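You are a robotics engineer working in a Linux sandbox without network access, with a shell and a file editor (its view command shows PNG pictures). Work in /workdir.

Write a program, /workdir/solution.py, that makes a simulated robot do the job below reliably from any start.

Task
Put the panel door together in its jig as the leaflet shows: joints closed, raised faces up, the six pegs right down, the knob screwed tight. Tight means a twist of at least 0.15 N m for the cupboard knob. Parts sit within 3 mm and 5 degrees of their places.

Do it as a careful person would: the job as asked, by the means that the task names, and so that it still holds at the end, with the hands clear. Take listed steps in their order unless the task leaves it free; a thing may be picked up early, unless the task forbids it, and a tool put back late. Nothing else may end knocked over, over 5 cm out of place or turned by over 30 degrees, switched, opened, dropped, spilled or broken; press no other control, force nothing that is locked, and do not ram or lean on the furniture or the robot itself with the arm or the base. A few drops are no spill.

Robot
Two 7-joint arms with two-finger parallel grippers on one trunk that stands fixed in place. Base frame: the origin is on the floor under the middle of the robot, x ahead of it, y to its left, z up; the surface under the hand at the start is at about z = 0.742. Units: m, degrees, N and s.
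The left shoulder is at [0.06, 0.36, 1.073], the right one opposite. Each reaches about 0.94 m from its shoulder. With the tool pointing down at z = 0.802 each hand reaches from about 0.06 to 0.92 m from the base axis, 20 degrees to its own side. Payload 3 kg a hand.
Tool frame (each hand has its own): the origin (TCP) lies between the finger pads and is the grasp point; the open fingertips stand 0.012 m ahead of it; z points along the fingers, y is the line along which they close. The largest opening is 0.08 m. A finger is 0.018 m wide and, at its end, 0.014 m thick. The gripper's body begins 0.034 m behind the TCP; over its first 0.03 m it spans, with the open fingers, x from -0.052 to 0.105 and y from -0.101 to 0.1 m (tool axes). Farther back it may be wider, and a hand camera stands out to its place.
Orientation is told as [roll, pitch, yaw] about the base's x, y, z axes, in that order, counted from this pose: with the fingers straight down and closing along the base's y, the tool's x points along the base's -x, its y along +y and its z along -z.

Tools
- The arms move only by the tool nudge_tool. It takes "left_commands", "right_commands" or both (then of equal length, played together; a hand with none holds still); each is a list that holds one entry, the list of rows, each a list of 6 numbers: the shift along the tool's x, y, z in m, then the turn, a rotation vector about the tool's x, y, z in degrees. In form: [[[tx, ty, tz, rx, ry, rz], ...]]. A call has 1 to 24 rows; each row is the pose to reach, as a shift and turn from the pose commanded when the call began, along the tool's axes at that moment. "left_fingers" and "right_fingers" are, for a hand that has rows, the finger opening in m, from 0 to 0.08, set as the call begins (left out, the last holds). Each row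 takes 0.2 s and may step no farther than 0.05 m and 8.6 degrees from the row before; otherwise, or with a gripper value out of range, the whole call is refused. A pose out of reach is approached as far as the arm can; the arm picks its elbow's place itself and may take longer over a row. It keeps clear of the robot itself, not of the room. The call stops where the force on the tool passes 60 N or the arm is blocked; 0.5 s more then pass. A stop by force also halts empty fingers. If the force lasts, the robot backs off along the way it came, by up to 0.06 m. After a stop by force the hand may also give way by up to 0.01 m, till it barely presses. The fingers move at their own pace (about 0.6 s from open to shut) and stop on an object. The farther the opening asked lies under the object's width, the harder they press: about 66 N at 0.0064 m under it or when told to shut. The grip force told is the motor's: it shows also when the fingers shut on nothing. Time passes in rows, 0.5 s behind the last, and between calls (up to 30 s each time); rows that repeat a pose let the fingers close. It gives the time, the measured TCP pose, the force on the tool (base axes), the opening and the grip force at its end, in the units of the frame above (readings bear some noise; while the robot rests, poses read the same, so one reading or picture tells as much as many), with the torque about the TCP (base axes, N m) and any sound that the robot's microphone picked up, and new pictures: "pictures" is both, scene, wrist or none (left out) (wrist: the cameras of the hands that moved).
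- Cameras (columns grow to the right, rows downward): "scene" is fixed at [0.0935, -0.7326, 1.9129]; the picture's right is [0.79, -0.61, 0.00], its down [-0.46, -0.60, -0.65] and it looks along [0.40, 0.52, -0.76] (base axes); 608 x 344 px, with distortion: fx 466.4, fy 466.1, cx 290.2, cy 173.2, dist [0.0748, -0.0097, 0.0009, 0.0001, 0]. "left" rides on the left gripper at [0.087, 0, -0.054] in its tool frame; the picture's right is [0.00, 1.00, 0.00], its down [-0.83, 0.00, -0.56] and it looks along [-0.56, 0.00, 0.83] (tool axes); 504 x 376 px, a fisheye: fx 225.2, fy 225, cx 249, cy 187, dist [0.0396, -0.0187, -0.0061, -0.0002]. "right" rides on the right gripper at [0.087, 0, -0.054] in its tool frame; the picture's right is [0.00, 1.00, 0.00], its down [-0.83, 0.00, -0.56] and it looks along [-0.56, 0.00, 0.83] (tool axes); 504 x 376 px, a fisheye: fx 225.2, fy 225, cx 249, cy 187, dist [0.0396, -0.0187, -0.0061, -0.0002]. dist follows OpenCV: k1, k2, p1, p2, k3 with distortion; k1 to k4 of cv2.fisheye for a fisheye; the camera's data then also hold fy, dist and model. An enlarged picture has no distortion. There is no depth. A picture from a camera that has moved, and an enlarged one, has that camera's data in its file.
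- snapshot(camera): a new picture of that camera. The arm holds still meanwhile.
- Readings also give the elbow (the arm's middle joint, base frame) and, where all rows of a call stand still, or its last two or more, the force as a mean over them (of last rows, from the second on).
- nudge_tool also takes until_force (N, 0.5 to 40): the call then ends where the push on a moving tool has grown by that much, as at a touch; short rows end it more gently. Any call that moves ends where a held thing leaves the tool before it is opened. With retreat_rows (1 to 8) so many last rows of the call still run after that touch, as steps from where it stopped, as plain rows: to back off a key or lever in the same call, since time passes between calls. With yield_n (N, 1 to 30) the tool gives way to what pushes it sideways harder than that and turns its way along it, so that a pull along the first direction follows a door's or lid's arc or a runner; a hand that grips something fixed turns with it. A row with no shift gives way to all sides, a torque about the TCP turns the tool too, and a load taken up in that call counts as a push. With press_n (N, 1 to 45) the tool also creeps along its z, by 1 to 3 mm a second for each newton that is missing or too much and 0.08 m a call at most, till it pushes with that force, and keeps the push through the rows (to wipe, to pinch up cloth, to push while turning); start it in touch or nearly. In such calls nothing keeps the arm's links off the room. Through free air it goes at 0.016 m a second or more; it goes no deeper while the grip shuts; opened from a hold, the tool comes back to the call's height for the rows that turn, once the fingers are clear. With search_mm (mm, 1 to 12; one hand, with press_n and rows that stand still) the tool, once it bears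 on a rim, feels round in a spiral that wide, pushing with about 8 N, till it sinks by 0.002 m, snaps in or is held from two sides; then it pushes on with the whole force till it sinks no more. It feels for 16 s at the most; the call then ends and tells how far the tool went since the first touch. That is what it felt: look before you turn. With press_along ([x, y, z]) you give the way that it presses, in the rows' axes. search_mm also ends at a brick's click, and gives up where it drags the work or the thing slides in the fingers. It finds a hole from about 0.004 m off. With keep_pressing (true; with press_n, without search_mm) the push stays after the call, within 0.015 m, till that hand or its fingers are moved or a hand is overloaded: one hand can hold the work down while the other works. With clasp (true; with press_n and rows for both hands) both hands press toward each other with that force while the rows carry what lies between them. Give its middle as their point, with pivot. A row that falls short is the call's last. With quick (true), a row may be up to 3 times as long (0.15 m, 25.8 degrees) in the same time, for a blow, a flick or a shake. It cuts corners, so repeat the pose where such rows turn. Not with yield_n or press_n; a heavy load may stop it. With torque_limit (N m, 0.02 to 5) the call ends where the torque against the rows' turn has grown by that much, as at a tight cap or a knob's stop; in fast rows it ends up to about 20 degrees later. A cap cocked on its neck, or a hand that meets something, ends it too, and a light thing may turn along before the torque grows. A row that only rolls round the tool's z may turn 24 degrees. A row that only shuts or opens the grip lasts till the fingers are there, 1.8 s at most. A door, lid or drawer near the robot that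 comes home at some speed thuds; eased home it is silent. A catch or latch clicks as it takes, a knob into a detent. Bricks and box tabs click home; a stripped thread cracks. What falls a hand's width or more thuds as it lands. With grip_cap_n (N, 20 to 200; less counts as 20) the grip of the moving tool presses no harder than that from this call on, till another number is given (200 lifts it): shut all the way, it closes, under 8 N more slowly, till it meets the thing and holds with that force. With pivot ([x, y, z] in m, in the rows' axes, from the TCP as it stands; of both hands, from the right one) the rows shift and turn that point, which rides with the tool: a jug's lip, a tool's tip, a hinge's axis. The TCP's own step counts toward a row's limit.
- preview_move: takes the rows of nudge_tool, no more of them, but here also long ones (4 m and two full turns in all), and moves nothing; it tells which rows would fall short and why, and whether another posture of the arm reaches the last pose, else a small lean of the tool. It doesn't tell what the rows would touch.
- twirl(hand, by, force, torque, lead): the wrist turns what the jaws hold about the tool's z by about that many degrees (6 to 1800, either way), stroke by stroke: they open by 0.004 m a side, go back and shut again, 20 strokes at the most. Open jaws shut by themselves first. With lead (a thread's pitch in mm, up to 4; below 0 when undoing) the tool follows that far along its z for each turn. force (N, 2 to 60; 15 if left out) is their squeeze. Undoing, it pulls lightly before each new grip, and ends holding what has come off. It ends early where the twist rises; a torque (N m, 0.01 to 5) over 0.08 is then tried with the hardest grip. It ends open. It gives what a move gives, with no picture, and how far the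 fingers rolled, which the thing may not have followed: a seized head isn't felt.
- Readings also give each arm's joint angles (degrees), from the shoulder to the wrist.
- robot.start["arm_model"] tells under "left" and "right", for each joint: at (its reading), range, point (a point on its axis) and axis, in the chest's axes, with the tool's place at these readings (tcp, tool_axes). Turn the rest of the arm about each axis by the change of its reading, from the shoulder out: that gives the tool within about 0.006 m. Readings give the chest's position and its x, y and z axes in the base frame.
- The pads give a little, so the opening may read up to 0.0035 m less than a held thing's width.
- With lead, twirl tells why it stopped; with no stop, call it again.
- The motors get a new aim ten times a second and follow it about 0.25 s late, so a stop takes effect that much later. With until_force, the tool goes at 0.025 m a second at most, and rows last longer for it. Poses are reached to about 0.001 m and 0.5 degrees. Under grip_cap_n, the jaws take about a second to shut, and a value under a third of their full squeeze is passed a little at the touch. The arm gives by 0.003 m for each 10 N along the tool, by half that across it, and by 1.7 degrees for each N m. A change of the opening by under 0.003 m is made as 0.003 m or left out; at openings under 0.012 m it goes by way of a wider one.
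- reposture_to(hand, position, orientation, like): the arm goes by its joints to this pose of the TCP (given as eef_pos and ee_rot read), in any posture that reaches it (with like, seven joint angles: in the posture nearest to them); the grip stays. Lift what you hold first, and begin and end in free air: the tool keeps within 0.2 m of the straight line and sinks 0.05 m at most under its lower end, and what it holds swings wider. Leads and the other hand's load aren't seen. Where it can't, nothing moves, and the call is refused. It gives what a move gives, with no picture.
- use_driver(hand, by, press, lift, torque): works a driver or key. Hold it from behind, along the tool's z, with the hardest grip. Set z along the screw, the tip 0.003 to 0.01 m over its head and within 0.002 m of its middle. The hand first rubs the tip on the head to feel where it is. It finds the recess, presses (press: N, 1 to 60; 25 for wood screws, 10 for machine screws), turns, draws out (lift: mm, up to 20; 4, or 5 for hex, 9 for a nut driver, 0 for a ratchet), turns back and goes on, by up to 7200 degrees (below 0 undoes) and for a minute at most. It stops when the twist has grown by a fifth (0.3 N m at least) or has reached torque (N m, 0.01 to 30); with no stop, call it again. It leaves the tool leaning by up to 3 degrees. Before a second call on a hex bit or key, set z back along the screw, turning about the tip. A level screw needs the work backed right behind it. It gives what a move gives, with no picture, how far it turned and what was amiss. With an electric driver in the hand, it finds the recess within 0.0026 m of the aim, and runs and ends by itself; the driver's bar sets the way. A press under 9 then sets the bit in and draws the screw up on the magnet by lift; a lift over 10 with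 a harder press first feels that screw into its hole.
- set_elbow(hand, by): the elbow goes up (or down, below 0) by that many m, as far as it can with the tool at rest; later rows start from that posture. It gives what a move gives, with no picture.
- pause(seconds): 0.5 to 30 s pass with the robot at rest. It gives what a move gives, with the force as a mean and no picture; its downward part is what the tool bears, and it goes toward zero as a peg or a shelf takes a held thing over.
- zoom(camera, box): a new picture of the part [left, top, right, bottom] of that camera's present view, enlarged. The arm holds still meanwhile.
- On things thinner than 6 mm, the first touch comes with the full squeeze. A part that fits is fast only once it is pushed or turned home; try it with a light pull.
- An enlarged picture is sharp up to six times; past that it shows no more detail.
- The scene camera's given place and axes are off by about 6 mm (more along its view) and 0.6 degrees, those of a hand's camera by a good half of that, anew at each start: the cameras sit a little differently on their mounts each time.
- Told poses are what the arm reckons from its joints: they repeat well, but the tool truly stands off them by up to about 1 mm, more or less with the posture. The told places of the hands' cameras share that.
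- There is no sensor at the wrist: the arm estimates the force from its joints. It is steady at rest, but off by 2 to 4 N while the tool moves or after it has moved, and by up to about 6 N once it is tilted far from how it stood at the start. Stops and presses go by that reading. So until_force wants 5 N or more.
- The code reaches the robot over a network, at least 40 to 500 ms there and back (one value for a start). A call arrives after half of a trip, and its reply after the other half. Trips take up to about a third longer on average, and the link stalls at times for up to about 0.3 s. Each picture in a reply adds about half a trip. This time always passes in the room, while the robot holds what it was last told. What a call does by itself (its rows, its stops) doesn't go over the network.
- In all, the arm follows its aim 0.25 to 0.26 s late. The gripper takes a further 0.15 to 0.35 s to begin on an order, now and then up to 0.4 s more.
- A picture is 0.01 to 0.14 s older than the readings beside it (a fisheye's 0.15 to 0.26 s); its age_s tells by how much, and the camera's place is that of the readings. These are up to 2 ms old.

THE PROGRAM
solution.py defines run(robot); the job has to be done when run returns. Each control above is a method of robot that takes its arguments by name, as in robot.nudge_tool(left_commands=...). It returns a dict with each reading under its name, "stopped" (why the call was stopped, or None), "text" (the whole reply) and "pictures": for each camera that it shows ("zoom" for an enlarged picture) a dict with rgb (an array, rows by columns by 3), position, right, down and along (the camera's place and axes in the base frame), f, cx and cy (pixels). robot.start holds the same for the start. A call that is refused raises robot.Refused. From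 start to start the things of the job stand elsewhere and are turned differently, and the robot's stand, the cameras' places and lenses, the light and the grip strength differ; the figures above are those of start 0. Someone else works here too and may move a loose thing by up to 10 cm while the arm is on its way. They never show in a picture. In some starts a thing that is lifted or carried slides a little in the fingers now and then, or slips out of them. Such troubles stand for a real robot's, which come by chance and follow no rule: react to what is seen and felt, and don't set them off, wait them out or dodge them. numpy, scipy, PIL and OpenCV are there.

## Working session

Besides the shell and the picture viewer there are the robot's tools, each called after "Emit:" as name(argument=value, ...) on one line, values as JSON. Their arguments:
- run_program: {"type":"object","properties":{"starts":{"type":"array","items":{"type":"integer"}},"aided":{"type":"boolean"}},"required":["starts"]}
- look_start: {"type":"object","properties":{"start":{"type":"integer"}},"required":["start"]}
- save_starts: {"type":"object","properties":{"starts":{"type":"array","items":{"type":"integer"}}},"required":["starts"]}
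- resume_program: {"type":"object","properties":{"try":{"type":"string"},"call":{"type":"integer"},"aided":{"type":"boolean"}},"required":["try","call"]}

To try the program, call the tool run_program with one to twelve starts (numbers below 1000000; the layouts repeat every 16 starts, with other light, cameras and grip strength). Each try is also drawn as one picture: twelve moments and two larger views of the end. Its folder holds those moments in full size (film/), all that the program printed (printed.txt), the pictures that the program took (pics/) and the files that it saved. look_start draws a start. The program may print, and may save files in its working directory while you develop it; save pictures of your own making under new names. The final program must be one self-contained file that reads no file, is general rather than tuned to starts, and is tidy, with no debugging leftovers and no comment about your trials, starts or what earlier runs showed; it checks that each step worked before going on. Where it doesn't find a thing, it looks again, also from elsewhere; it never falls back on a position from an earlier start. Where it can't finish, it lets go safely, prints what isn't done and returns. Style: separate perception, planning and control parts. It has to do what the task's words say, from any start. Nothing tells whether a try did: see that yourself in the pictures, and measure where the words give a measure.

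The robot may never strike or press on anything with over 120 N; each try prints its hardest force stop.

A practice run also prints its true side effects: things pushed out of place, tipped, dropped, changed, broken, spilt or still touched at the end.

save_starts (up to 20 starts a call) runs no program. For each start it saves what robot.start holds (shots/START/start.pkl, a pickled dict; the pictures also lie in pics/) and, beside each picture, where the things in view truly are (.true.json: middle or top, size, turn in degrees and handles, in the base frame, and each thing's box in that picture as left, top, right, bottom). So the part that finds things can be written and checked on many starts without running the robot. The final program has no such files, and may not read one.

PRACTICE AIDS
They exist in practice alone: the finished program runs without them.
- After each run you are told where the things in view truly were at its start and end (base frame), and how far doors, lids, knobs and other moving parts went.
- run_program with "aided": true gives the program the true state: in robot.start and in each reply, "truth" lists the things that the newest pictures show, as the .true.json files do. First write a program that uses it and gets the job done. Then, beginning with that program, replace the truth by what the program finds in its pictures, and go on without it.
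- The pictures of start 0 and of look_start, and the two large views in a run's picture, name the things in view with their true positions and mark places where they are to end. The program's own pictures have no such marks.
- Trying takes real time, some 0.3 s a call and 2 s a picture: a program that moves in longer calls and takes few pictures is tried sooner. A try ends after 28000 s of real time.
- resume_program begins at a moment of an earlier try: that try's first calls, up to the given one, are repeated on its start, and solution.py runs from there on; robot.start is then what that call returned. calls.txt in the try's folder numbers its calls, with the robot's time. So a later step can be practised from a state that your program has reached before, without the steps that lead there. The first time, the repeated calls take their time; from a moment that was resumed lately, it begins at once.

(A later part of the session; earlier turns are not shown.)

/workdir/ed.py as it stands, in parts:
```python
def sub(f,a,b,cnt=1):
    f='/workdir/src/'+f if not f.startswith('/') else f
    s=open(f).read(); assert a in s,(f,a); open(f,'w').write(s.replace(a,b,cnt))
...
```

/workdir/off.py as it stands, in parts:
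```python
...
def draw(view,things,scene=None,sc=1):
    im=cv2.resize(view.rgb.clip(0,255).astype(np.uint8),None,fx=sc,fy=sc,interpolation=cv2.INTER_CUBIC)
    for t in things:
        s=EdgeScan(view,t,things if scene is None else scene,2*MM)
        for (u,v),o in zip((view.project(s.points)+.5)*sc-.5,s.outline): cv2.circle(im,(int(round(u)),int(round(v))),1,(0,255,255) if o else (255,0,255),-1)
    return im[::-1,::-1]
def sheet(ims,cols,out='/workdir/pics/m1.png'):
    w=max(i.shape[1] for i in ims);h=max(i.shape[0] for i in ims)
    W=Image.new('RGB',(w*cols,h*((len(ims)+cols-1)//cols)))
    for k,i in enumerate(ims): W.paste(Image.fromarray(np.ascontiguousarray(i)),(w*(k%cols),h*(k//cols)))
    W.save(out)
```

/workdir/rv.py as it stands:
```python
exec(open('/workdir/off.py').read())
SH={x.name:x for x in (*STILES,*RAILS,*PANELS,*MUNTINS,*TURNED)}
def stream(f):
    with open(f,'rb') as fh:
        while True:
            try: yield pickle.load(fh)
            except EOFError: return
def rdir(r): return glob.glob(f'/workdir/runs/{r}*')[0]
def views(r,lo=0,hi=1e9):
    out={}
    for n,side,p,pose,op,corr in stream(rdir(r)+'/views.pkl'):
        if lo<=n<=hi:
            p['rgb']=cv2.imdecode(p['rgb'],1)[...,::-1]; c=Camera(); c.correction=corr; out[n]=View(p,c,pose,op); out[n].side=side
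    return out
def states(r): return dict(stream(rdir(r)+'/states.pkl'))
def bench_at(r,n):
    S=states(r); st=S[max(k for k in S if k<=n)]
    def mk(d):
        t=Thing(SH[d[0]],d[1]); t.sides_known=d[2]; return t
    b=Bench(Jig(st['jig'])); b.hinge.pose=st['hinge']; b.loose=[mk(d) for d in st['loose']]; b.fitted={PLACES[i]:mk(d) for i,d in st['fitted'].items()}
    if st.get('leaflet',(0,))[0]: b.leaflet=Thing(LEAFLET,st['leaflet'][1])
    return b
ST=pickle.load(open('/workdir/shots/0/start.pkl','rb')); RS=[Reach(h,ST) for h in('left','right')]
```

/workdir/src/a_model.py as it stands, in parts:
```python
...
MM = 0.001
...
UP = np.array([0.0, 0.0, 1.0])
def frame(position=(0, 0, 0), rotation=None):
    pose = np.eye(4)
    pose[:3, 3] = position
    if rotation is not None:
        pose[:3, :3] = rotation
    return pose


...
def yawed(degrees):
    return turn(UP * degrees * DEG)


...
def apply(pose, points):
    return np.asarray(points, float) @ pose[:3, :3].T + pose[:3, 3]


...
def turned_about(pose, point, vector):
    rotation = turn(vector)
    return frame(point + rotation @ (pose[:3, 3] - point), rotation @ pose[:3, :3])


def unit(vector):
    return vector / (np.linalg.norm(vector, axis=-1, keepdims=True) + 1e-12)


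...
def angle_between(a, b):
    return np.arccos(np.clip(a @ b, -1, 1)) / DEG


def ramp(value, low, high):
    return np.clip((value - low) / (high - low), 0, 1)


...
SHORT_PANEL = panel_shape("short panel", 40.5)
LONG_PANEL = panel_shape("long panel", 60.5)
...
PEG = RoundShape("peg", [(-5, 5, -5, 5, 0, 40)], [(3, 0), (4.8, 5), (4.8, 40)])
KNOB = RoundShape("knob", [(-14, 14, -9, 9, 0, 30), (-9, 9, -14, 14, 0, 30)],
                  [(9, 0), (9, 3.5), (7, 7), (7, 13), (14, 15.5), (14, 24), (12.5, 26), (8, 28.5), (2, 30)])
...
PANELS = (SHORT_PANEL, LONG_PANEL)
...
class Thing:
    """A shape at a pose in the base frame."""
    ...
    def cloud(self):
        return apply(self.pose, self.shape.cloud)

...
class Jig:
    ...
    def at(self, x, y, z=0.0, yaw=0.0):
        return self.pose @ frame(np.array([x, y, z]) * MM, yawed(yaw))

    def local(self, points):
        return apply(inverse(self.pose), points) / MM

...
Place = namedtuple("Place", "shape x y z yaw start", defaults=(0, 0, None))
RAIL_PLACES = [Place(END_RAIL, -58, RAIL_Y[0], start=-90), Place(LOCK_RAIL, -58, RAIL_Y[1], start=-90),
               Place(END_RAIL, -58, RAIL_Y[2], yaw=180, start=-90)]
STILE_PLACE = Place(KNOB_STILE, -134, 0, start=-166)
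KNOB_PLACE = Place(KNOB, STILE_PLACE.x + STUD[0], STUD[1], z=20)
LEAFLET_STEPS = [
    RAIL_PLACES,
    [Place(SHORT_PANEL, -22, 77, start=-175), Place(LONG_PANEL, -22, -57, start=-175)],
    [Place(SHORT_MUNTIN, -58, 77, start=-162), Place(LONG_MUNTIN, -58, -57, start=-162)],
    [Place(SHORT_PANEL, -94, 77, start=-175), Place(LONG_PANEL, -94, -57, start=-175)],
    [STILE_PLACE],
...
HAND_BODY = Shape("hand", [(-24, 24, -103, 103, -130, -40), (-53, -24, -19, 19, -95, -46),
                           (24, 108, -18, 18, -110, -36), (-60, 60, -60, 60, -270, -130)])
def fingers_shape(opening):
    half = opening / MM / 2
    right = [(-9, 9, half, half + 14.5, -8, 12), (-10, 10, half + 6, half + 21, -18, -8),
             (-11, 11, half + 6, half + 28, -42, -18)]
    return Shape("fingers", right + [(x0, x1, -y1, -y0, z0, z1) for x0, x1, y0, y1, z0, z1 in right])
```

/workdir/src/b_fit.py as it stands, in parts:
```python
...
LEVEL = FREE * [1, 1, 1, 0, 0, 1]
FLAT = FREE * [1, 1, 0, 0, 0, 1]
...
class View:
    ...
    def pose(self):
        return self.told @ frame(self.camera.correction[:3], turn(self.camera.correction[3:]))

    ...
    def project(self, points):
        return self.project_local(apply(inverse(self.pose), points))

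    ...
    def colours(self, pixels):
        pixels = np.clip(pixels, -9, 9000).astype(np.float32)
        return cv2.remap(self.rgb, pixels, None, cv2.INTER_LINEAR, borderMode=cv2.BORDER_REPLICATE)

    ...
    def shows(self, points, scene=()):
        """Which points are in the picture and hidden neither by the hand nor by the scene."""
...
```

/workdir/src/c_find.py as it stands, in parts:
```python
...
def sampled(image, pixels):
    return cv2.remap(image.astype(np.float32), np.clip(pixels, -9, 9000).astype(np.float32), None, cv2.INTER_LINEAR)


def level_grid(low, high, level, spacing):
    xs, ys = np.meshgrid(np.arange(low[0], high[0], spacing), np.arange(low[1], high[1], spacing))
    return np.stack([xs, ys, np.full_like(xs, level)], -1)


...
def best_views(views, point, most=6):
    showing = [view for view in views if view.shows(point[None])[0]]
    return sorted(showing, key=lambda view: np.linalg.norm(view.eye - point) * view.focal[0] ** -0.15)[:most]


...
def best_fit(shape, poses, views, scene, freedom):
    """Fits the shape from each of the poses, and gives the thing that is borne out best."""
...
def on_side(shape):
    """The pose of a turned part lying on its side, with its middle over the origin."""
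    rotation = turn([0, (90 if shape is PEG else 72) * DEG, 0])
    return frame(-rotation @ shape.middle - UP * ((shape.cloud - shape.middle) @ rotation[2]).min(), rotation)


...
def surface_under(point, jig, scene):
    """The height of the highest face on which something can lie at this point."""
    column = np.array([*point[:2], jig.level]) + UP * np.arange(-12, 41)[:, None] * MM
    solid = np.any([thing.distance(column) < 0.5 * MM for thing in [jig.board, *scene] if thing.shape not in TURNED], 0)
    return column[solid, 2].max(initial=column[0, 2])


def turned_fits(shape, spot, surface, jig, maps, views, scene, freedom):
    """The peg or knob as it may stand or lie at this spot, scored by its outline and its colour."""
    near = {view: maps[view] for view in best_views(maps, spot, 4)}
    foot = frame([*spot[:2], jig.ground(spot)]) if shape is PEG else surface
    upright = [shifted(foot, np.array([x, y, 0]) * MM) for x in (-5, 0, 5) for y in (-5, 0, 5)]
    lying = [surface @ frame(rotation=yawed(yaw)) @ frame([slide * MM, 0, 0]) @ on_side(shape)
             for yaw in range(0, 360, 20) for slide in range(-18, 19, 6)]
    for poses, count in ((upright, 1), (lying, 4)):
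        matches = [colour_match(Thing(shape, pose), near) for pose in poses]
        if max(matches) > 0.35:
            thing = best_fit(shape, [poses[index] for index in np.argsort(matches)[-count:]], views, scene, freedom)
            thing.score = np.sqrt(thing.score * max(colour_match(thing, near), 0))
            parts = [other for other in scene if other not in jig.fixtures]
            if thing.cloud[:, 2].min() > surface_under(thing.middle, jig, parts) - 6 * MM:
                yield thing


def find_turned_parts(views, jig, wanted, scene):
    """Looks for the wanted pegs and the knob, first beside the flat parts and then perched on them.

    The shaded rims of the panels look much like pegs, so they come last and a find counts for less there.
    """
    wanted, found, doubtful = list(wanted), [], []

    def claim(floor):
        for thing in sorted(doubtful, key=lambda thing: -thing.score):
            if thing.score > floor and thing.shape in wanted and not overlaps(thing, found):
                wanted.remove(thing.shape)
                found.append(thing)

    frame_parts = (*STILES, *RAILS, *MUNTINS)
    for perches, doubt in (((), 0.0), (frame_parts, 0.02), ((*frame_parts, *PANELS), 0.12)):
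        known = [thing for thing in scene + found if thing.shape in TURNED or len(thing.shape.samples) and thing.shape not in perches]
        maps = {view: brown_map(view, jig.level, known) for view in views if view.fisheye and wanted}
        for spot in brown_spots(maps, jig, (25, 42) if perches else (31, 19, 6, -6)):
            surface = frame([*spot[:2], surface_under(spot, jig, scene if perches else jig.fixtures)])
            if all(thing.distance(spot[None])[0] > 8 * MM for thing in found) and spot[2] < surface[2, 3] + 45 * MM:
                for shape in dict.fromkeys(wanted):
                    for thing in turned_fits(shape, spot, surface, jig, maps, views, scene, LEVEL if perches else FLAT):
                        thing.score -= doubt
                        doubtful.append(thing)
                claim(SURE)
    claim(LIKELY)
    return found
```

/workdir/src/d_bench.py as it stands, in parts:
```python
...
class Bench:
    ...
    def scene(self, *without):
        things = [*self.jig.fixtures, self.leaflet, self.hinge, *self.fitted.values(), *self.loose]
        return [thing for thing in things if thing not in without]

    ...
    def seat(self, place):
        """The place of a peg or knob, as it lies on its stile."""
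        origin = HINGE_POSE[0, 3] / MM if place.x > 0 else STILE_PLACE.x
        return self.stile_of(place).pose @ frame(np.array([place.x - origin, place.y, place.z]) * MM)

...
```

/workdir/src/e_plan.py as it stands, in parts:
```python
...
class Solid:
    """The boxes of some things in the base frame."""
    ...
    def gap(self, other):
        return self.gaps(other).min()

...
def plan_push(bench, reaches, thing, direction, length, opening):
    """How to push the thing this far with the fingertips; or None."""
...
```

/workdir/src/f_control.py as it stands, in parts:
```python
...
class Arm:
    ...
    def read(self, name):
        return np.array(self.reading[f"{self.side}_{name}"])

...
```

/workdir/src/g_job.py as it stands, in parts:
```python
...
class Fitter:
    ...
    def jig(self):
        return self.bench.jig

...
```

```bash
cd /workdir; for r in runs/020*; do echo == $r; grep -E "PRACTICE|SETBACK|DOOR|passed its" $r/log.txt | cut -c1-130 | head -24; done
```

```text
== runs/020_start64
[179 276s] SETBACK the fingers met something beside the short panel
[289 452s]     nudge_tool left  {'until_force': 9.0} F [0.  0.2 1.1] stops so far: 1, the hardest at 60 N | stopped in row 1 (left
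[312 490s] PRACTICE DROP short panel 8 13 [-137.8    9.4   42.1]
[337 521s] SETBACK the short panel was not where it had been
[345 539s] PRACTICE DROP short panel 4 5 [-175.    77.9   27.1]
[457 702s] PRACTICE DROP peg 1 8 [  9.6 303.5  36. ]
[470 718s] SETBACK a peg is not in its hole
[543 809s]     nudge_tool left  {'left_fingers': 0.0} F [ 2.5 -0.9  2.3] stops so far: 2, the hardest at 60 N | stopped in row 1 (
[544 810s] PRACTICE DROP peg 5 12 [-39.9 291.7  35.8]
[557 826s] SETBACK a peg is not in its hole
[639 1104s] DOOR gap, rack [ 1.2 -1.1]
[645 1114s] SETBACK there is no room to push the knob stile
[649 1119s] DOOR gap, rack [ 1.7 -0.5]
[649 1119s] SETBACK there is no room to push the knob stile
[653 1122s] DOOR gap, rack [ 1.6 -0.5]
[653 1122s] SETBACK there is no room to push the knob stile
[657 1125s] DOOR gap, rack [ 1.4 -0.4]
[657 1125s] SETBACK there is no room to push the knob stile
[661 1128s] DOOR gap, rack [ 1.5 -0.4]
[661 1128s] SETBACK there is no room to push the knob stile
[665 1131s] DOOR gap, rack [ 1.3 -0.3]
[665 1131s] SETBACK there is no room to push the knob stile
[669 1134s] DOOR gap, rack [ 1.5 -0.4]
[669 1134s] SETBACK there is no room to push the knob stile
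== runs/020_start66
[372 668s] PRACTICE DROP knob stile 3 4 [-166.     0.5   26.5]
[436 761s] PRACTICE DROP peg 0 8 [  9.8 302.5  35.8]
[449 777s] SETBACK a peg is not in its hole
[588 1118s] DOOR gap, rack [ 1.7 -0.1]
[588 1118s] SETBACK there is no room to push the knob stile
[592 1122s] DOOR gap, rack [ 1.6 -0.1]
[592 1122s] SETBACK there is no room to push the knob stile
[596 1125s] DOOR gap, rack [ 1.6 -0.1]
[596 1125s] SETBACK there is no room to push the knob stile
[600 1129s] DOOR gap, rack [ 1.6 -0.1]
[600 1129s] SETBACK there is no room to push the knob stile
[604 1133s] DOOR gap, rack [ 1.7 -0.1]
[604 1133s] SETBACK there is no room to push the knob stile
[608 1136s] DOOR gap, rack [ 1.7 -0.1]
[608 1136s] SETBACK there is no room to push the knob stile
[612 1140s] DOOR gap, rack [ 1.4 -0.1]
[612 1140s] SETBACK there is no room to push the knob stile
[616 1144s] DOOR gap, rack [ 1.5 -0.1]
[616 1144s] SETBACK there is no room to push the knob stile
== runs/020_start67
[144 211s] PRACTICE DROP short muntin 10 13 [-212.4 -418.    41.3]
[206 297s] SETBACK the end rail was not where it had been
[399 630s] PRACTICE DROP long panel 0 2 [-175.   -58.2   27.3]
[471 736s] PRACTICE DROP peg 0 10 [-30.6 261.4  35.3]
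[484 752s] SETBACK a peg is not in its hole
[650 1144s] DOOR gap, rack [ 0.9 -1.8]
[656 1153s] SETBACK there is no room to push the knob stile
[660 1158s] DOOR gap, rack [ 0.8 -1.2]
[666 1168s] SETBACK there is no room to push the knob stile
[670 1173s] DOOR gap, rack [ 1.1 -0.8]
[670 1173s] SETBACK there is no room to push the knob stile
[674 1176s] DOOR gap, rack [ 1.2 -0.8]
[674 1176s] SETBACK there is no room to push the knob stile
[678 1179s] DOOR gap, rack [ 1.1 -0.8]
[678 1179s] SETBACK there is no room to push the knob stile
[682 1182s] DOOR gap, rack [ 0.8 -0.8]
[682 1182s] SETBACK there is no room to push the knob stile
[686 1185s] DOOR gap, rack [ 0.7 -0.8]
[686 1185s] SETBACK there is no room to push the knob stile
[690 1188s] DOOR gap, rack [ 0.9 -0.8]
[690 1188s] SETBACK there is no room to push the knob stile
== runs/020_start72
[105 194s] SETBACK the end rail slipped out of the fingers
[218 397s] PRACTICE DROP short panel 7 16 [-139.6  -85.7   42.5]
[241 431s] SETBACK the short panel was not where it had been
[299 553s] PRACTICE DROP short muntin 4 17 [-132.6  168.8   42.3]
[300 555s] SETBACK the short muntin slipped out of the fingers
[344 629s] PRACTICE DROP long muntin 6 10 [-176.6 -133.8   26.9]
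[369 667s] SETBACK the long muntin was not where it had been
[401 729s] PRACTICE DROP short panel 11 13 [-175.    76.8   42.3]
[499 898s] PRACTICE DROP peg 4 10 [-10.5 157.7  38.7]
[500 900s] SETBACK the peg slipped out of the fingers
[561 989s] SETBACK the peg slipped out of the fingers
[633 1131s] SETBACK the peg was not where it had been
[634 1163s] SETBACK the peg cannot be got at
[665 1237s] SETBACK the peg was not where it had been
[666 1269s] SETBACK the peg cannot be got at
[696 1342s] SETBACK the peg was not where it had been
[783 1716s] DOOR gap, rack [ 1.1 -1.9]
[789 1728s] SETBACK there is no room to push the knob stile
[793 1734s] DOOR gap, rack [ 1.  -1.2]
[799 1745s] SETBACK there is no room to push the knob stile
[803 1751s] DOOR gap, rack [ 1.1 -0.9]
[803 1751s] SETBACK there is no room to push the knob stile
[807 1755s] DOOR gap, rack [ 1.  -0.8]
[807 1755s] SETBACK there is no room to push the knob stile
== runs/020_start76
[91 155s] PRACTICE DROP short muntin 12 13 [-234.3  395.7   27.2]
[198 331s] SETBACK the fingers did not close on the end rail
[273 465s] PRACTICE DROP short panel 11 13 [-175.    77.8   42.1]
[582 1144s] DOOR gap, rack [ 1.1 -0.1]
[582 1144s] SETBACK there is no room to push the knob stile
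[586 1148s] DOOR gap, rack [ 1.6 -0.1]
[586 1148s] SETBACK there is no room to push the knob stile
[590 1151s] DOOR gap, rack [ 1.5 -0.2]
[590 1151s] SETBACK there is no room to push the knob stile
[594 1155s] DOOR gap, rack [ 1.4 -0.2]
[594 1155s] SETBACK there is no room to push the knob stile
[598 1158s] DOOR gap, rack [ 1.2 -0. ]
[598 1158s] SETBACK there is no room to push the knob stile
[602 1162s] DOOR gap, rack [ 1.5 -0.1]
[602 1162s] SETBACK there is no room to push the knob stile
[606 1166s] DOOR gap, rack [ 1.5 -0. ]
[606 1166s] SETBACK there is no room to push the knob stile
[610 1169s] DOOR gap, rack [ 1.4 -0.1]
[610 1169s] SETBACK there is no room to push the knob stile
== runs/020_start78
[191 344s] SETBACK the fingers met something behind the long panel
[318 576s] SETBACK the long panel slipped out of the fingers
[565 1112s] DOOR gap, rack [-0.1  2.4]
[580 1137s] DOOR gap, rack [-0.1  0.2]
```

```bash
cd /workdir && awk -F'[][ ]' '$2>=495 && $2<=745' runs/020_start72/log.txt | grep -vE "joints|feel False|FIND AGAIN \[\]" | cut -c1-150 | head -70; cat > t33.py <<'E'
exec(open('rv.py').read())
for r in ('020_start64','020_start66','020_start67','020_start72','020_start78'):
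    b=bench_at(r,1e9); k=[t for t in b.loose if t.shape is KNOB][0]; b.loose=[]; b.fitted[KNOB_PLACE]=k; k.pose=b.seat(KNOB_PLACE); st=b.fitted[STILE_PLACE]; o=[]
    for d,L,op in ((b.jig.inward,2,0),(b.jig.inward,10,0),(b.jig.leftward,5,0),(-b.jig.leftward,5,0)):
        p=plan_push(b,RS[::-1],st,d,L*MM,op); o.append(p and (p.reach.side,round(angle_between(p.start[:3,2],-UP)),round(Solid([k]).gap(Solid([Thing(HAND_BODY,p.start),Thing(fingers_shape(0),p.start)]))/MM,1)))
    print(r,o)
E
python t33.py
```

```text
[495 892s]    refit peg@[-31.1 260.6   2. ] yaw -2.6 tilt 0 s0.91 moved [ 0.3 -0.1  0. ] [ 0.  0. -0.]
[499 898s] PRACTICE DROP peg 4 10 [-10.5 157.7  38.7]
[500 900s]     nudge_tool left  {} F [ 1.1  1.1 -1.3] stopped in row 3 (left hand): the held thing left the tool; the commanded pose is now the measur
[500 900s] SETBACK the peg slipped out of the fingers
[501 901s] FIND AGAIN ['peg']
[513 912s]    found peg@[-30.8 260.4   2. ] yaw -2.6 tilt 0 s0.82 
[513 912s] START_PEG peg@[-30.8 260.4   2. ] yaw -2.6 tilt 0 s0.82 ->(16,20)
[513 912s]    plan ('left', [0.0, 0.0, 34.0], 'lean', 0, 'open', 24, 'goal', [16.4, 20.0, 8.0])
[516 917s]    refit peg@[-30.9 260.4   2. ] yaw -2.6 tilt 0 s0.90 moved [-0.1 -0.1  0. ] [ 0.  0. -0.]
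[523 927s]    in hand peg [-0.1 -0.1 -0.6] [-0.9 -0.  -0. ] 0.9 width 9.9
[527 934s] PRESS_PEG peg@[16.8 19.7  8. ] yaw -0.1 tilt 0 s0.90 ->(16,20)
[530 939s]    feel True left [-0.6  0.1 -8.2] F [ 0.9  0.7 -0.6]
[531 941s]     nudge_tool left  {'press_n': 20} F [-4.4  1.9 20.1] 
[531 941s]    went [ 1.6 -0.6  0. ] [-0.2 -0.4 -0.1]
[532 943s]     nudge_tool left  {'press_n': 42} F [-13.9   6.9  43.2] 
[532 943s]    went [ 0.5 -0.4 -0.1] [ 0.  -0.2  0.1]
[533 944s] DONE peg@[16.8 19.7  1.1] yaw -0.1 tilt 0 s0.90
[533 944s] START_PEG peg@[ 10.7 303.2   2. ] yaw -2.6 tilt 0 s0.72 ->(16,130)
[533 944s]    plan ('left', [0.0, 0.0, 34.0], 'lean', 0, 'open', 24, 'goal', [16.9, 129.7, 8.0])
[536 948s]    refit peg@[ 11.1 302.6   2. ] yaw -2.6 tilt 0 s0.87 moved [ 0.4 -0.6  0. ] [ 0.  0. -0.]
[543 958s]    in hand peg [-0.3 -0.3 -0.2] [ 0.1 -0.   0. ] 0.97 width 9.9
[547 964s] PRESS_PEG peg@[ 17.2 129.4   8. ] yaw -0.0 tilt 0 s0.87 ->(16,130)
[550 970s]    feel True left [-0.9 -0.3 -8.2] F [ 2.2  0.5 -0.5]
[551 972s]     nudge_tool left  {'press_n': 20} F [-2.9  0.7 20.1] 
[551 972s]    went [ 1.  -1.1  0. ] [-0.1 -0.4 -0. ]
[552 974s]     nudge_tool left  {'press_n': 42} F [-11.2   3.5  42.4] 
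[552 974s]    went [ 0.5 -0.4 -0.2] [ 0.  -0.2  0. ]
[553 975s] DONE peg@[ 17.2 129.4   1. ] yaw -0.0 tilt 0 s0.87
[553 975s] START_PEG peg@[-31.2 303.1   2. ] yaw -2.6 tilt 0 s0.76 ->(-132,-130)
[553 975s]    plan ('left', [0.0, 0.0, 34.0], 'lean', 0, 'open', 24, 'goal', [-131.6, -130.4, 8.0])
[556 979s]    refit peg@[-31.1 302.7   2. ] yaw -2.6 tilt 0 s0.94 moved [ 0.1 -0.5  0. ] [ 0.  0. -0.]
[561 989s]     nudge_tool left  {} F [ 1.6  1.5 -1.6] stopped in row 10 (left hand): the held thing left the tool; the commanded pose is now the measu
[561 989s] SETBACK the peg slipped out of the fingers
[562 990s] FIND AGAIN ['peg']
[574 1002s]    found peg@[-269.8 -207.3   45.1] yaw -89.2 tilt 90 s0.58 
[574 1002s] START_PEG peg@[-31.2 345.1   2. ] yaw -2.6 tilt 0 s0.73 ->(-132,-130)
[574 1002s]    plan ('left', [0.0, 0.0, 34.0], 'lean', 0, 'open', 24, 'goal', [-131.6, -130.4, 8.0])
[577 1036s]    refit peg@[-31.  344.7   2. ] yaw -2.6 tilt 0 s0.94 moved [ 0.2 -0.5  0. ] [ 0.  0. -0.]
[584 1047s]    in hand peg [-0.4 -0.2 -0.1] [ 1.1 -0.  -0. ] 0.95 width 9.9
[588 1054s] PRESS_PEG peg@[-131.1 -130.3    8. ] yaw -0.0 tilt 0 s0.94 ->(-132,-130)
[591 1060s]    feel True left [-0.5  0.5 -8.2] F [ 1.3  0.7 -0.2]
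[592 1062s]     nudge_tool left  {'press_n': 20} F [-2.9  2.8 19.1] 
[592 1062s]    went [ 0.8 -1.1 -0.3] [-0.2 -0.3 -0. ]
[593 1064s]     nudge_tool left  {'press_n': 42} F [-8.4  5.2 40.8] 
[593 1064s]    went [ 0.4 -1.7 -0.1] [-0.3 -0.2 -0. ]
[594 1065s] DONE peg@[-131.1 -130.3    0.8] yaw -0.0 tilt 0 s0.94
[594 1065s] START_PEG peg@[  5.8 436.1   0. ] yaw -2.6 tilt 0 s0.85 ->(-132,20)
[594 1065s]    plan ('left', [0.0, 0.0, 34.0], 'lean', 0, 'open', 24, 'goal', [-131.0, 19.7, 8.0])
[598 1072s]    refit peg@[  5.9 435.4   0. ] yaw -2.6 tilt 0 s0.94 moved [ 0.2 -0.7  0. ] [ 0.  0. -0.]
[605 1083s]    in hand peg [-0.1 -0.1  0.6] [ 0.4 -0.  -0. ] 0.97 width 9.9
[605 1083s]    refit knob stile@[-134.2   -0.8    0. ] yaw 0.2 tilt 0 s0.86 moved [-1.2 -0.5  0. ] [0.  0.  0.2]
[609 1090s] PRESS_PEG peg@[-132.3   19.2    8. ] yaw 0.2 tilt 0 s0.94 ->(-132,20)
[612 1096s]    feel True left [-0.5  0.1 -8.4] F [ 0.8  2.  -0.4]
[613 1098s]     nudge_tool left  {'press_n': 20} F [-5.   4.  20.5] 
[613 1098s]    went [ 0.6 -0.9 -0.4] [ 0.3 -0.1  0.1]
[614 1100s]     nudge_tool left  {'press_n': 42} F [-12.    6.8  42. ] 
[614 1100s]    went [ 0.4 -1.  -0.1] [ 0.  -0.3 -0. ]
[615 1102s] DONE peg@[-132.3   19.2    0.9] yaw 0.2 tilt 0 s0.94
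[615 1102s] START_PEG peg@[-269.8 -207.3   45.1] yaw -89.2 tilt 90 s0.58 ->(-132,130)
[615 1102s]    plan ('right', [-10.0, 0.0, 48.0], 'lean', 35, 'open', 24, 'goal', [-132.7, 129.2, 8.0])
[620 1115s]    refit peg@[-269.8 -207.3   45.1] yaw -89.2 tilt 90 s0.16 moved [0. 0. 0.] [0. 0. 0.]
[620 1115s] FIND AGAIN ['peg']
[633 1131s]    found peg@[-72.   -7.1  17.4] yaw 179.4 tilt 90 s0.54 
[633 1131s] SETBACK the peg was not where it had been
[634 1163s] START_PEG peg@[-72.   -7.1  17.4] yaw 179.4 tilt 90 s0.54 ->(-132,130)
[634 1163s] MAKE_ROOM peg@[-72.   -7.1  17.4] yaw 179.4 tilt 90 s0.54
[634 1163s] SETBACK the peg cannot be got at
[635 1165s] FIND AGAIN ['peg']
[648 1181s]    found peg@[-264.5 -247.3   56. ] yaw 90.1 tilt 90 s0.59 
[648 1181s] START_PEG peg@[-264.5 -247.3   56. ] yaw 90.1 tilt 90 s0.59 ->(-132,130)
020_start64 [('right', 0, np.float64(4.9)), None, ('right', 0, np.float64(55.0)), ('left', 0, np.float64(138.0))]
020_start66 [('left', 0, np.float64(5.0)), None, ('right', 0, np.float64(55.0)), ('left', 0, np.float64(138.0))]
020_start67 [('right', 0, np.float64(5.0)), None, ('right', 0, np.float64(55.0)), ('left', 0, np.float64(138.0))]
020_start72 [('right', 0, np.float64(4.9)), None, ('right', 0, np.float64(55.0)), ('left', 0, np.float64(138.0))]
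020_start78 [('right', 0, np.float64(5.0)), None, ('right', 0, np.float64(55.0)), ('left', 0, np.float64(138.0))]
```

```bash
cd /workdir && awk -F'[][ ]' '$2>=648 && $2<=745' runs/020_start72/log.txt | grep -E "found|plan|MOVE|DONE" | cut -c1-150; cat > t33.py <<'E'
exec(open('rv.py').read())
V=views('020_start72',563,575)
sheet([draw(v,[],[]) for v in V.values() if v.fisheye],2)
E
python t33.py; sed -n '/^class Room/,/^class Reach/p' src/e_plan.py; sed -n '/^def against_board/,/^def /p' src/c_find.py
```

```text
[648 1181s]    found peg@[-264.5 -247.3   56. ] yaw 90.1 tilt 90 s0.59 
[648 1181s]    plan ('right', [-10.0, 0.0, 48.0], 'lean', 35, 'open', 24, 'goal', [-132.7, 129.2, 8.0])
[665 1237s]    found peg@[-70.9  -5.7  16.2] yaw 179.9 tilt 90 s0.53 
[680 1286s]    found peg@[-265.6 -249.    53.2] yaw 89.9 tilt 90 s0.58 
[680 1286s]    plan ('right', [-10.0, 0.0, 48.0], 'lean', 35, 'open', 24, 'goal', [-132.7, 129.2, 8.0])
[696 1342s]    found peg@[-77.6 108.9  21.4] yaw -89.3 tilt 90 s0.53 
[697 1374s] MOVE peg@[-77.6 108.9  21.4] yaw -89.3 tilt 90 s0.53
[697 1374s]    plan ('left', [-13.0, 0.0, 20.0], 'lean', 0, 'open', 54, 'goal', [-257.2, 64.0, 4.8])
[709 1417s]    plan ('right', [-11.0, 0.0, 37.0], 'lean', -70, 'open', 24, 'goal', [-132.7, 129.2, 8.0])
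[732 1463s] DONE peg@[-131.5  128.8    0.2] yaw -0.0 tilt 0 s0.93
[732 1463s]    plan ('right', [0.0, 0.0, 21.0], 'lean', 0, 'open', 42, 'goal', [-135.5, -46.2, 26.7])
class Room:
    """Tells where the hand fits between the things on the bench, apart from those that it works on.

    The fingertips may come close to the floor, which is all that lies lower than these.
    """

    def __init__(self, bench, *without):
        self.solid = Solid([bench.jig.board, bench.jig.table, *bench.scene(*without)])
        tops = self.solid.centres[:, 2] + np.abs(self.solid.halves[..., 2]).sum(1)
        self.floor = tops < max([bench.jig.level] + [thing.middle[2] for thing in without[:1]]) + MM
        self.headroom = bench.jig.level + 0.14

    def fits(self, tool, opening, margin):
        fingers, body = Solid([Thing(fingers_shape(opening), tool)]), Solid([Thing(HAND_BODY, tool)])
        return ((self.solid.gaps(fingers) > np.where(self.floor, 0.5 * MM, margin)).all()
                and self.solid.gap(body) > margin + 2 * MM)

    def admits(self, tool, opening, margin):
        """Whether the hand can come down to this pose from above."""
        return all(self.fits(backed_off(tool, distance * MM), opening, margin) for distance in (0, 25, 60))


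def backed_off(tool, distance):
    """The tool moved up, as steeply as it can be while staying astride what it has between its fingers."""
    return shifted(tool, square_to(UP, tool[:3, 1]) * distance)


def pointing_down(yaw, lean=0.0):
    """A tool orientation; lean swings the fingertips away from the camera's side."""
    return yawed(yaw) @ turn([0, -lean * DEG, 0]) @ POINTING_DOWN


def fingertip_drop(rotation):
    """How far the lowest corner of a fingertip lies under the TCP."""
    return FINGER_HALF_WIDTH * abs(rotation[2, 0]) - FINGERTIP * rotation[2, 2]


class Reach:
def against_board(view):
    """Redness and brightness of each pixel, as multiples of those of the green board."""
    pixels = cv2.resize(view.rgb, None, fx=0.125, fy=0.125, interpolation=cv2.INTER_AREA).reshape(-1, 3) + 2
    pixels = pixels[pixels[:, 1] > 0.5 * np.median(pixels[:, 1])]
    redness = pixels[:, 0] / pixels[:, 1]
    board = np.median(pixels[redness < 1.08 * np.percentile(redness, 10)], axis=0)
    relative = (view.rgb + 2) / board
    return relative[..., 0] / relative[..., 1], relative[..., 1]


def sampled(image, pixels):
```

View /workdir/pics/m1.png

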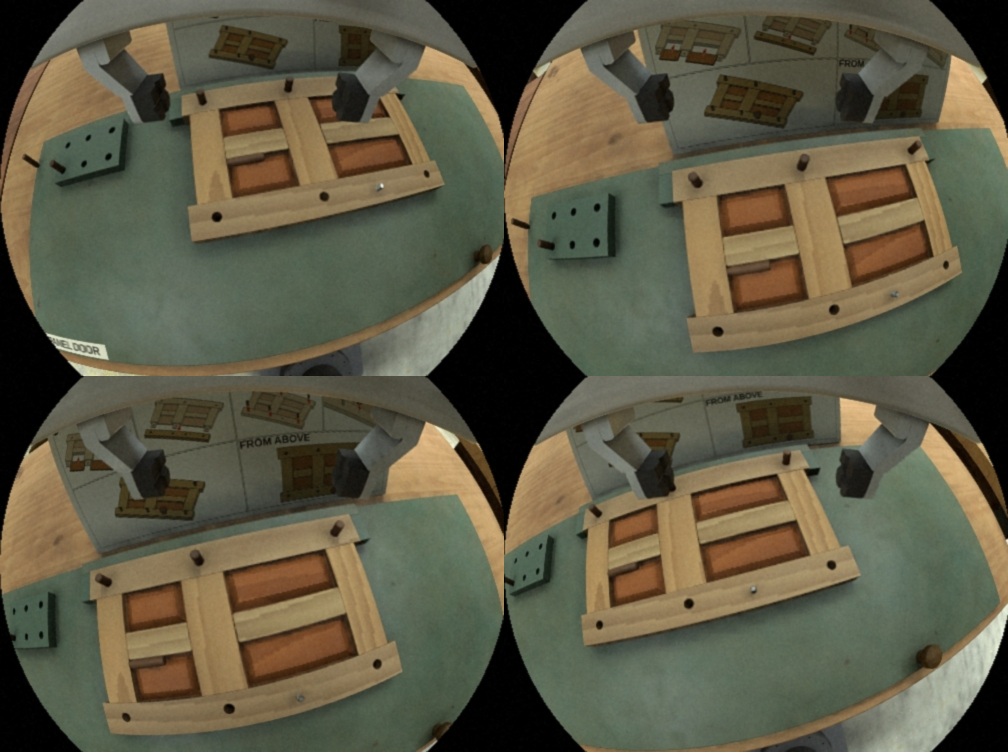

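```bash
cd /workdir && grep -n "^def panel" -A16 src/a_model.py; grep -n "^SHORT_PANEL\|^LONG_PANEL" src/a_model.py; cat > t35.py <<'E'
exec(open('rv.py').read())
def trough(panel):
    hx,hy=panel.shape.size[:2]/2/MM-10
    spots=[(x,y,90) for x in (-hx,hx) for y in np.arange(-hy+8,hy-7,7)]+[(x,y,0) for y in (-hy,hy) for x in (-7,0,7)]
    return [panel.pose@frame(np.array([x,y,16.5])*MM,yawed(yaw+f))@on_side(PEG) for x,y,yaw in spots for f in (0,180)]
for r,lo,hi in (('020_start72',563,575),('020_start72',684,697),('017_start59',1063,1100),('017_start59',521,535)):
    V=list(views(r,lo,hi).values()); b=bench_at(r,lo); b.loose=[]; scene=b.scene(); t0=time.time(); out=[]
    for p in scene:
        if p.shape in PANELS:
            t=best_fit(PEG,trough(p),V,scene,FLAT+0.0); out.append(f"{b.jig.local(t.middle)} s{t.score:.2f}")
    print(r,lo,*out,round(time.time()-t0))
E
python t35.py
```

```text
254:def panel_shape(name, half_length):
255-    boxes = [(-27.5, 27.5, -half_length, half_length, 7.5, 11.5),
256-             (-20.5, 20.5, 7 - half_length, half_length - 7, 0, 7.5),
257-             (-13, 13, 15 - half_length, half_length - 15, 11.5, 18)]
258-    detail = rectangle(20.5, half_length - 7, 12.3) + rectangle(13, half_length - 15, 18)
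259-    return Shape(name, boxes, rectangle(27.5, half_length, 11.5), detail, True)
260-
261-
262-def muntin_shape(name, half_length):
263-    body = half_length - 6
264-    tips = [line((-4, y, 11.5), (4, y, 11.5)) for y in (-half_length, half_length)]
265-    grooves = [line((x, -body, z), (x, body, z)) for x in (-14, 14) for z in (7, 13)]
266-    boxes = [(-14, 14, -body, body, 0, 19.5), (-7, 7, -half_length, half_length, 7.5, 11.5)]
267-    return Shape(name, boxes, rectangle(14, body, 19.5) + tips, grooves + lower_edges(14, body, 19.5), True)
268-
269-
270-HINGE_STILE = stile_shape("hinge stile", -1)
274:SHORT_PANEL = panel_shape("short panel", 40.5)
275:LONG_PANEL = panel_shape("long panel", 60.5)
020_start72 563 [-22.19 106.23  21.3 ] s0.60 [-22.95  -7.33  21.3 ] s0.54 [-75.46  91.14  21.3 ] s0.63 [ -95.01 -107.14   21.3 ] s0.62 9
020_start72 684 [-42.18  61.63  21.3 ] s0.61 [ -23.43 -108.69   21.3 ] s0.53 [-77.21  89.02  21.3 ] s0.82 [ -95.11 -108.27   21.3 ] s0.56 4
017_start59 1063 [-21.42  47.36  21.3 ] s0.54 [ -24.89 -105.33   21.3 ] s0.64 [ -93.05 -105.07   21.3 ] s0.54 [-91.34  47.64  21.3 ] s0.50 9
017_start59 521 [-5.17 76.36 21.3 ] s0.56 [-23.45  -5.7   21.3 ] s0.51 [ -92.62 -104.95   21.3 ] s0.55 [-75.5   89.74  21.3 ] s0.63 7
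```

```bash
cd /workdir && cat > t33.py <<'E'
exec(open('rv.py').read())
ims=[]
for r,lo,hi in (('020_start72',563,575),('020_start72',684,697),('017_start59',1063,1100),('017_start61',560,600)):
    V=list(views(r,lo,hi).values()); b=bench_at(r,lo)
    pts=apply(b.jig.pose,level_grid((-0.125,-0.12),(0.01,0.12),23*MM,0.6*MM))
    tot=np.zeros((*pts.shape[:2],4))
    for v in V:
        s=v.eye-pts; w=v.shows(pts.reshape(-1,3)).reshape(pts.shape[:2])*ramp(unit(s)[...,2],0.5,0.9)*(v.focal[0]/np.linalg.norm(s,axis=-1))**2
        tot+=np.dstack([sampled(v.rgb,v.project(pts)),np.ones(pts.shape[:2])])*w[...,None]
    ims.append((tot[...,:3]/(tot[...,3:]+1e-6)).clip(0,255).astype(np.uint8))
sheet(ims,4)
E
python t33.py
```

```text
(no output)
```

View /workdir/pics/m1.png

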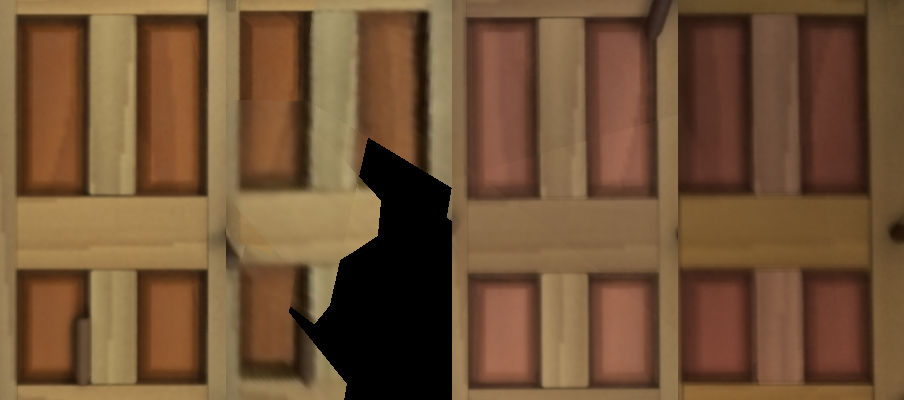

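```bash
cd /workdir && sed -n '/^class View/,/^class EdgeScan/p' src/b_fit.py | sed -n '/def contains/,$p'; cat > e1.py <<'E'
exec(open('ed.py').read())
sub(C,'''            parts = [other for other in scene if other not in jig.fixtures]
            if thing.cloud[:, 2].min() > surface_under(thing.middle, jig, parts) - 6 * MM:
''','''            parts = [other for other in scene if other not in jig.fixtures]
            if surface_under(thing.middle, jig, parts) - 6 * MM < thing.cloud[:, 2].min() < surface[2, 3] + 11 * MM:
''')
sub(C,"((*frame_parts, *PANELS), 0.12)","((*frame_parts, *PANELS), 0.21)")
f='src/'+C
open(f,'a').write('''def oddness(offsets, place, views, jig):
    """How much the colour at these offsets from one panel of the door differs from that at all the others."""
    twins = []
    for other in PANEL_PLACES:
        x, y, z = offsets.T
        y = np.sign(y) * np.maximum(np.abs(y) + (other.shape.size[1] - place.shape.size[1]) / 2, 0)
        twins.append(apply(jig.at(other.x, other.y), np.c_[x, y, z]))
    points, total, weights = twins.pop(PANEL_PLACES.index(place)), 0.0, 0.2
    for view in views:
        own, *others = (np.log(view.colours(view.project(spots)) + 8) for spots in (points, *twins))
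        differences = np.where([view.shows(spots) for spots in twins], np.linalg.norm(own - others, axis=-1), np.inf)
        weight = view.shows(points) * (np.isfinite(differences).sum(0) > 1) * ramp(unit(view.eye - points)[:, 2], 0.7, 0.95)
        total, weights = total + weight * ramp(differences.min(0), 0.1, 0.4).clip(0, 1), weights + weight
    return total / weights


def find_peg_on_panels(views, jig, scene):
    """A peg that has rolled into the shaded rim of a panel shows as the one way in which the panels differ."""
    axis = np.arange(3, 38, 5)[:, None] * UP * MM + [-2 * MM, 0, 0]
    options = []
    for place in PANEL_PLACES:
        half_x, half_y = place.shape.size[:2] / 2 - 10 * MM
        spots = itertools.product(np.linspace(-half_x, half_x, 7), np.linspace(-half_y, half_y, 17), range(0, 180, 30))
        poses = [frame([x, y, 16.5 * MM], yawed(yaw)) @ on_side(PEG) for x, y, yaw in spots]
        near = best_views(views, jig.at(place.x, place.y)[:3, 3])
        odd = oddness(np.vstack([apply(pose, axis) for pose in poses]), place, near, jig) * np.ones(len(poses) * len(axis))
        options += zip(odd.reshape(len(poses), -1).mean(1), [jig.at(place.x, place.y) @ pose for pose in poses])
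    options.sort(key=lambda option: -option[0])
    starts = [turned_about(pose, apply(pose, PEG.middle), UP * yaw) for _, pose in options[:5] for yaw in (0, np.pi)]
    peg = best_fit(PEG, starts, views, scene, 0.3 * LEVEL)
    peg.odd=options[0][0]; peg.edge=peg.score
    peg.score = np.sqrt(peg.score * options[0][0])
    return peg


''')
sub(A,'''LEAFLET_STEPS = [
    RAIL_PLACES,
    [Place(SHORT_PANEL, -22, 77, start=-175), Place(LONG_PANEL, -22, -57, start=-175)],''','''LEAFLET_STEPS = [
    RAIL_PLACES,
    PANEL_PLACES[:2],''')
sub(A,'''    [Place(SHORT_PANEL, -94, 77, start=-175), Place(LONG_PANEL, -94, -57, start=-175)],''','''    PANEL_PLACES[2:],''')
sub(A,'STILE_PLACE = Place(','PANEL_PLACES = [Place(shape, x, y, start=-175) for x in (-22, -94) for shape, y in ((SHORT_PANEL, 77), (LONG_PANEL, -57))]\nSTILE_PLACE = Place(')
E
python e1.py; grep -n "^def ramp" -A3 src/a_model.py; grep -n "^FREE\|^LEVEL\|^FLAT" src/*.py; cat > t35.py <<'E'
exec(open('rv.py').read())
for r,lo,hi in (('020_start72',563,575),('020_start72',621,634),('020_start72',636,649),('020_start72',684,697),('017_start59',1063,1100),('017_start59',521,535),('017_start59',536,572),('017_start61',560,575),('017_start61',575,612),('017_start51',532,546),('017_start51',546,582),('017_start52',480,494),('017_start52',494,530),('020_start64',471,486),('020_start66',450,464),('020_start67',485,500)):
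    V=list(views(r,lo,hi).values()); b=bench_at(r,lo); b.loose=[]; scene=b.scene(); t0=time.time()
    t=find_peg_on_panels(V,b.jig,scene)
    print(r,lo,f"{b.jig.local(t.middle)} odd {t.odd:.2f} edge {t.edge:.2f} s{t.score:.2f}",round(time.time()-t0))
E
python t35.py
```

```text
    def contains(self, pixels, border=3):
        return ((pixels > border) & (pixels < self.size - 1 - border)).all(-1)

    def shows(self, points, scene=()):
        """Which points are in the picture and hidden neither by the hand nor by the scene."""
        shown = self.contains(self.project(points))
        eye = self.eye
        for other, margin in [(part, 3 * MM) for part in self.hand] + [(thing, 0.0) for thing in scene]:
            offset = np.cross(unit(points - eye), other.middle - eye)
            test = np.flatnonzero(shown & (np.linalg.norm(offset, axis=1) < other.shape.radius + margin))
            if len(test):
                back = inverse(other.pose)
                shown[test] = ~other.shape.hides(apply(back, points[test]), apply(back, eye), margin)
        return shown


def contrast(change):
    """How striking a relative change of colour is; changes of hue count more than shading."""
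    shade = change.mean(-1, keepdims=True)
    return np.sqrt(shade[..., 0] ** 2 + 2 * ((change - shade) ** 2).sum(-1))


def saturated(strength, half=0.1):
    return strength ** 2 / (strength ** 2 + half ** 2)


class EdgeScan:
77:def ramp(value, low, high):
78-    return np.clip((value - low) / (high - low), 0, 1)
79-
80-
src/b_fit.py:5:FREE = np.diag([10 * MM] * 3 + [15 * DEG] * 3)
src/b_fit.py:6:LEVEL = FREE * [1, 1, 1, 0, 0, 1]
src/b_fit.py:7:FLAT = FREE * [1, 1, 0, 0, 0, 1]Traceback (most recent call last):
  File "/workdir/t35.py", line 4, in <module>
    t=find_peg_on_panels(V,b.jig,scene)
  File "/workdir/src/c_find.py", line 320, in find_peg_on_panels
    odd = oddness(np.vstack([apply(pose, axis) for pose in poses]), place, near, jig) * np.ones(len(poses) * len(axis))
          ~~~~~~~^^^^^^^^^^^^^^^^^^^^^^^^^^^^^^^^^^^^^^^^^^^^^^^^^^^^^^^^^^^^^^^^^^^^
  File "/workdir/src/c_find.py", line 304, in oddness
    own, *others = (np.log(view.colours(view.project(spots)) + 8) for spots in (points, *twins))
    ^^^^^^^^^^^^
  File "/workdir/src/c_find.py", line 304, in <genexpr>
    own, *others = (np.log(view.colours(view.project(spots)) + 8) for spots in (points, *twins))
                           ~~~~~~~~~~~~^^^^^^^^^^^^^^^^^^^^^
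  File "/workdir/src/b_fit.py", line 54, in colours
    return cv2.remap(self.rgb, pixels, None, cv2.INTER_LINEAR, borderMode=cv2.BORDER_REPLICATE)
           ~~~~~~~~~^^^^^^^^^^^^^^^^^^^^^^^^^^^^^^^^^^^^^^^^^^^^^^^^^^^^^^^^^^^^^^^^^^^^^^^^^^^
cv2.error: OpenCV(4.12.0) /io/opencv/modules/imgproc/src/imgwarp.cpp:1821: error: (-215:Assertion failed) ((map1.type() == CV_32FC2 || map1.type() == CV_16SC2) && map2.empty()) || (map1.type() == CV_32FC1 && map2.type() == CV_32FC1) in function 'remap'
```

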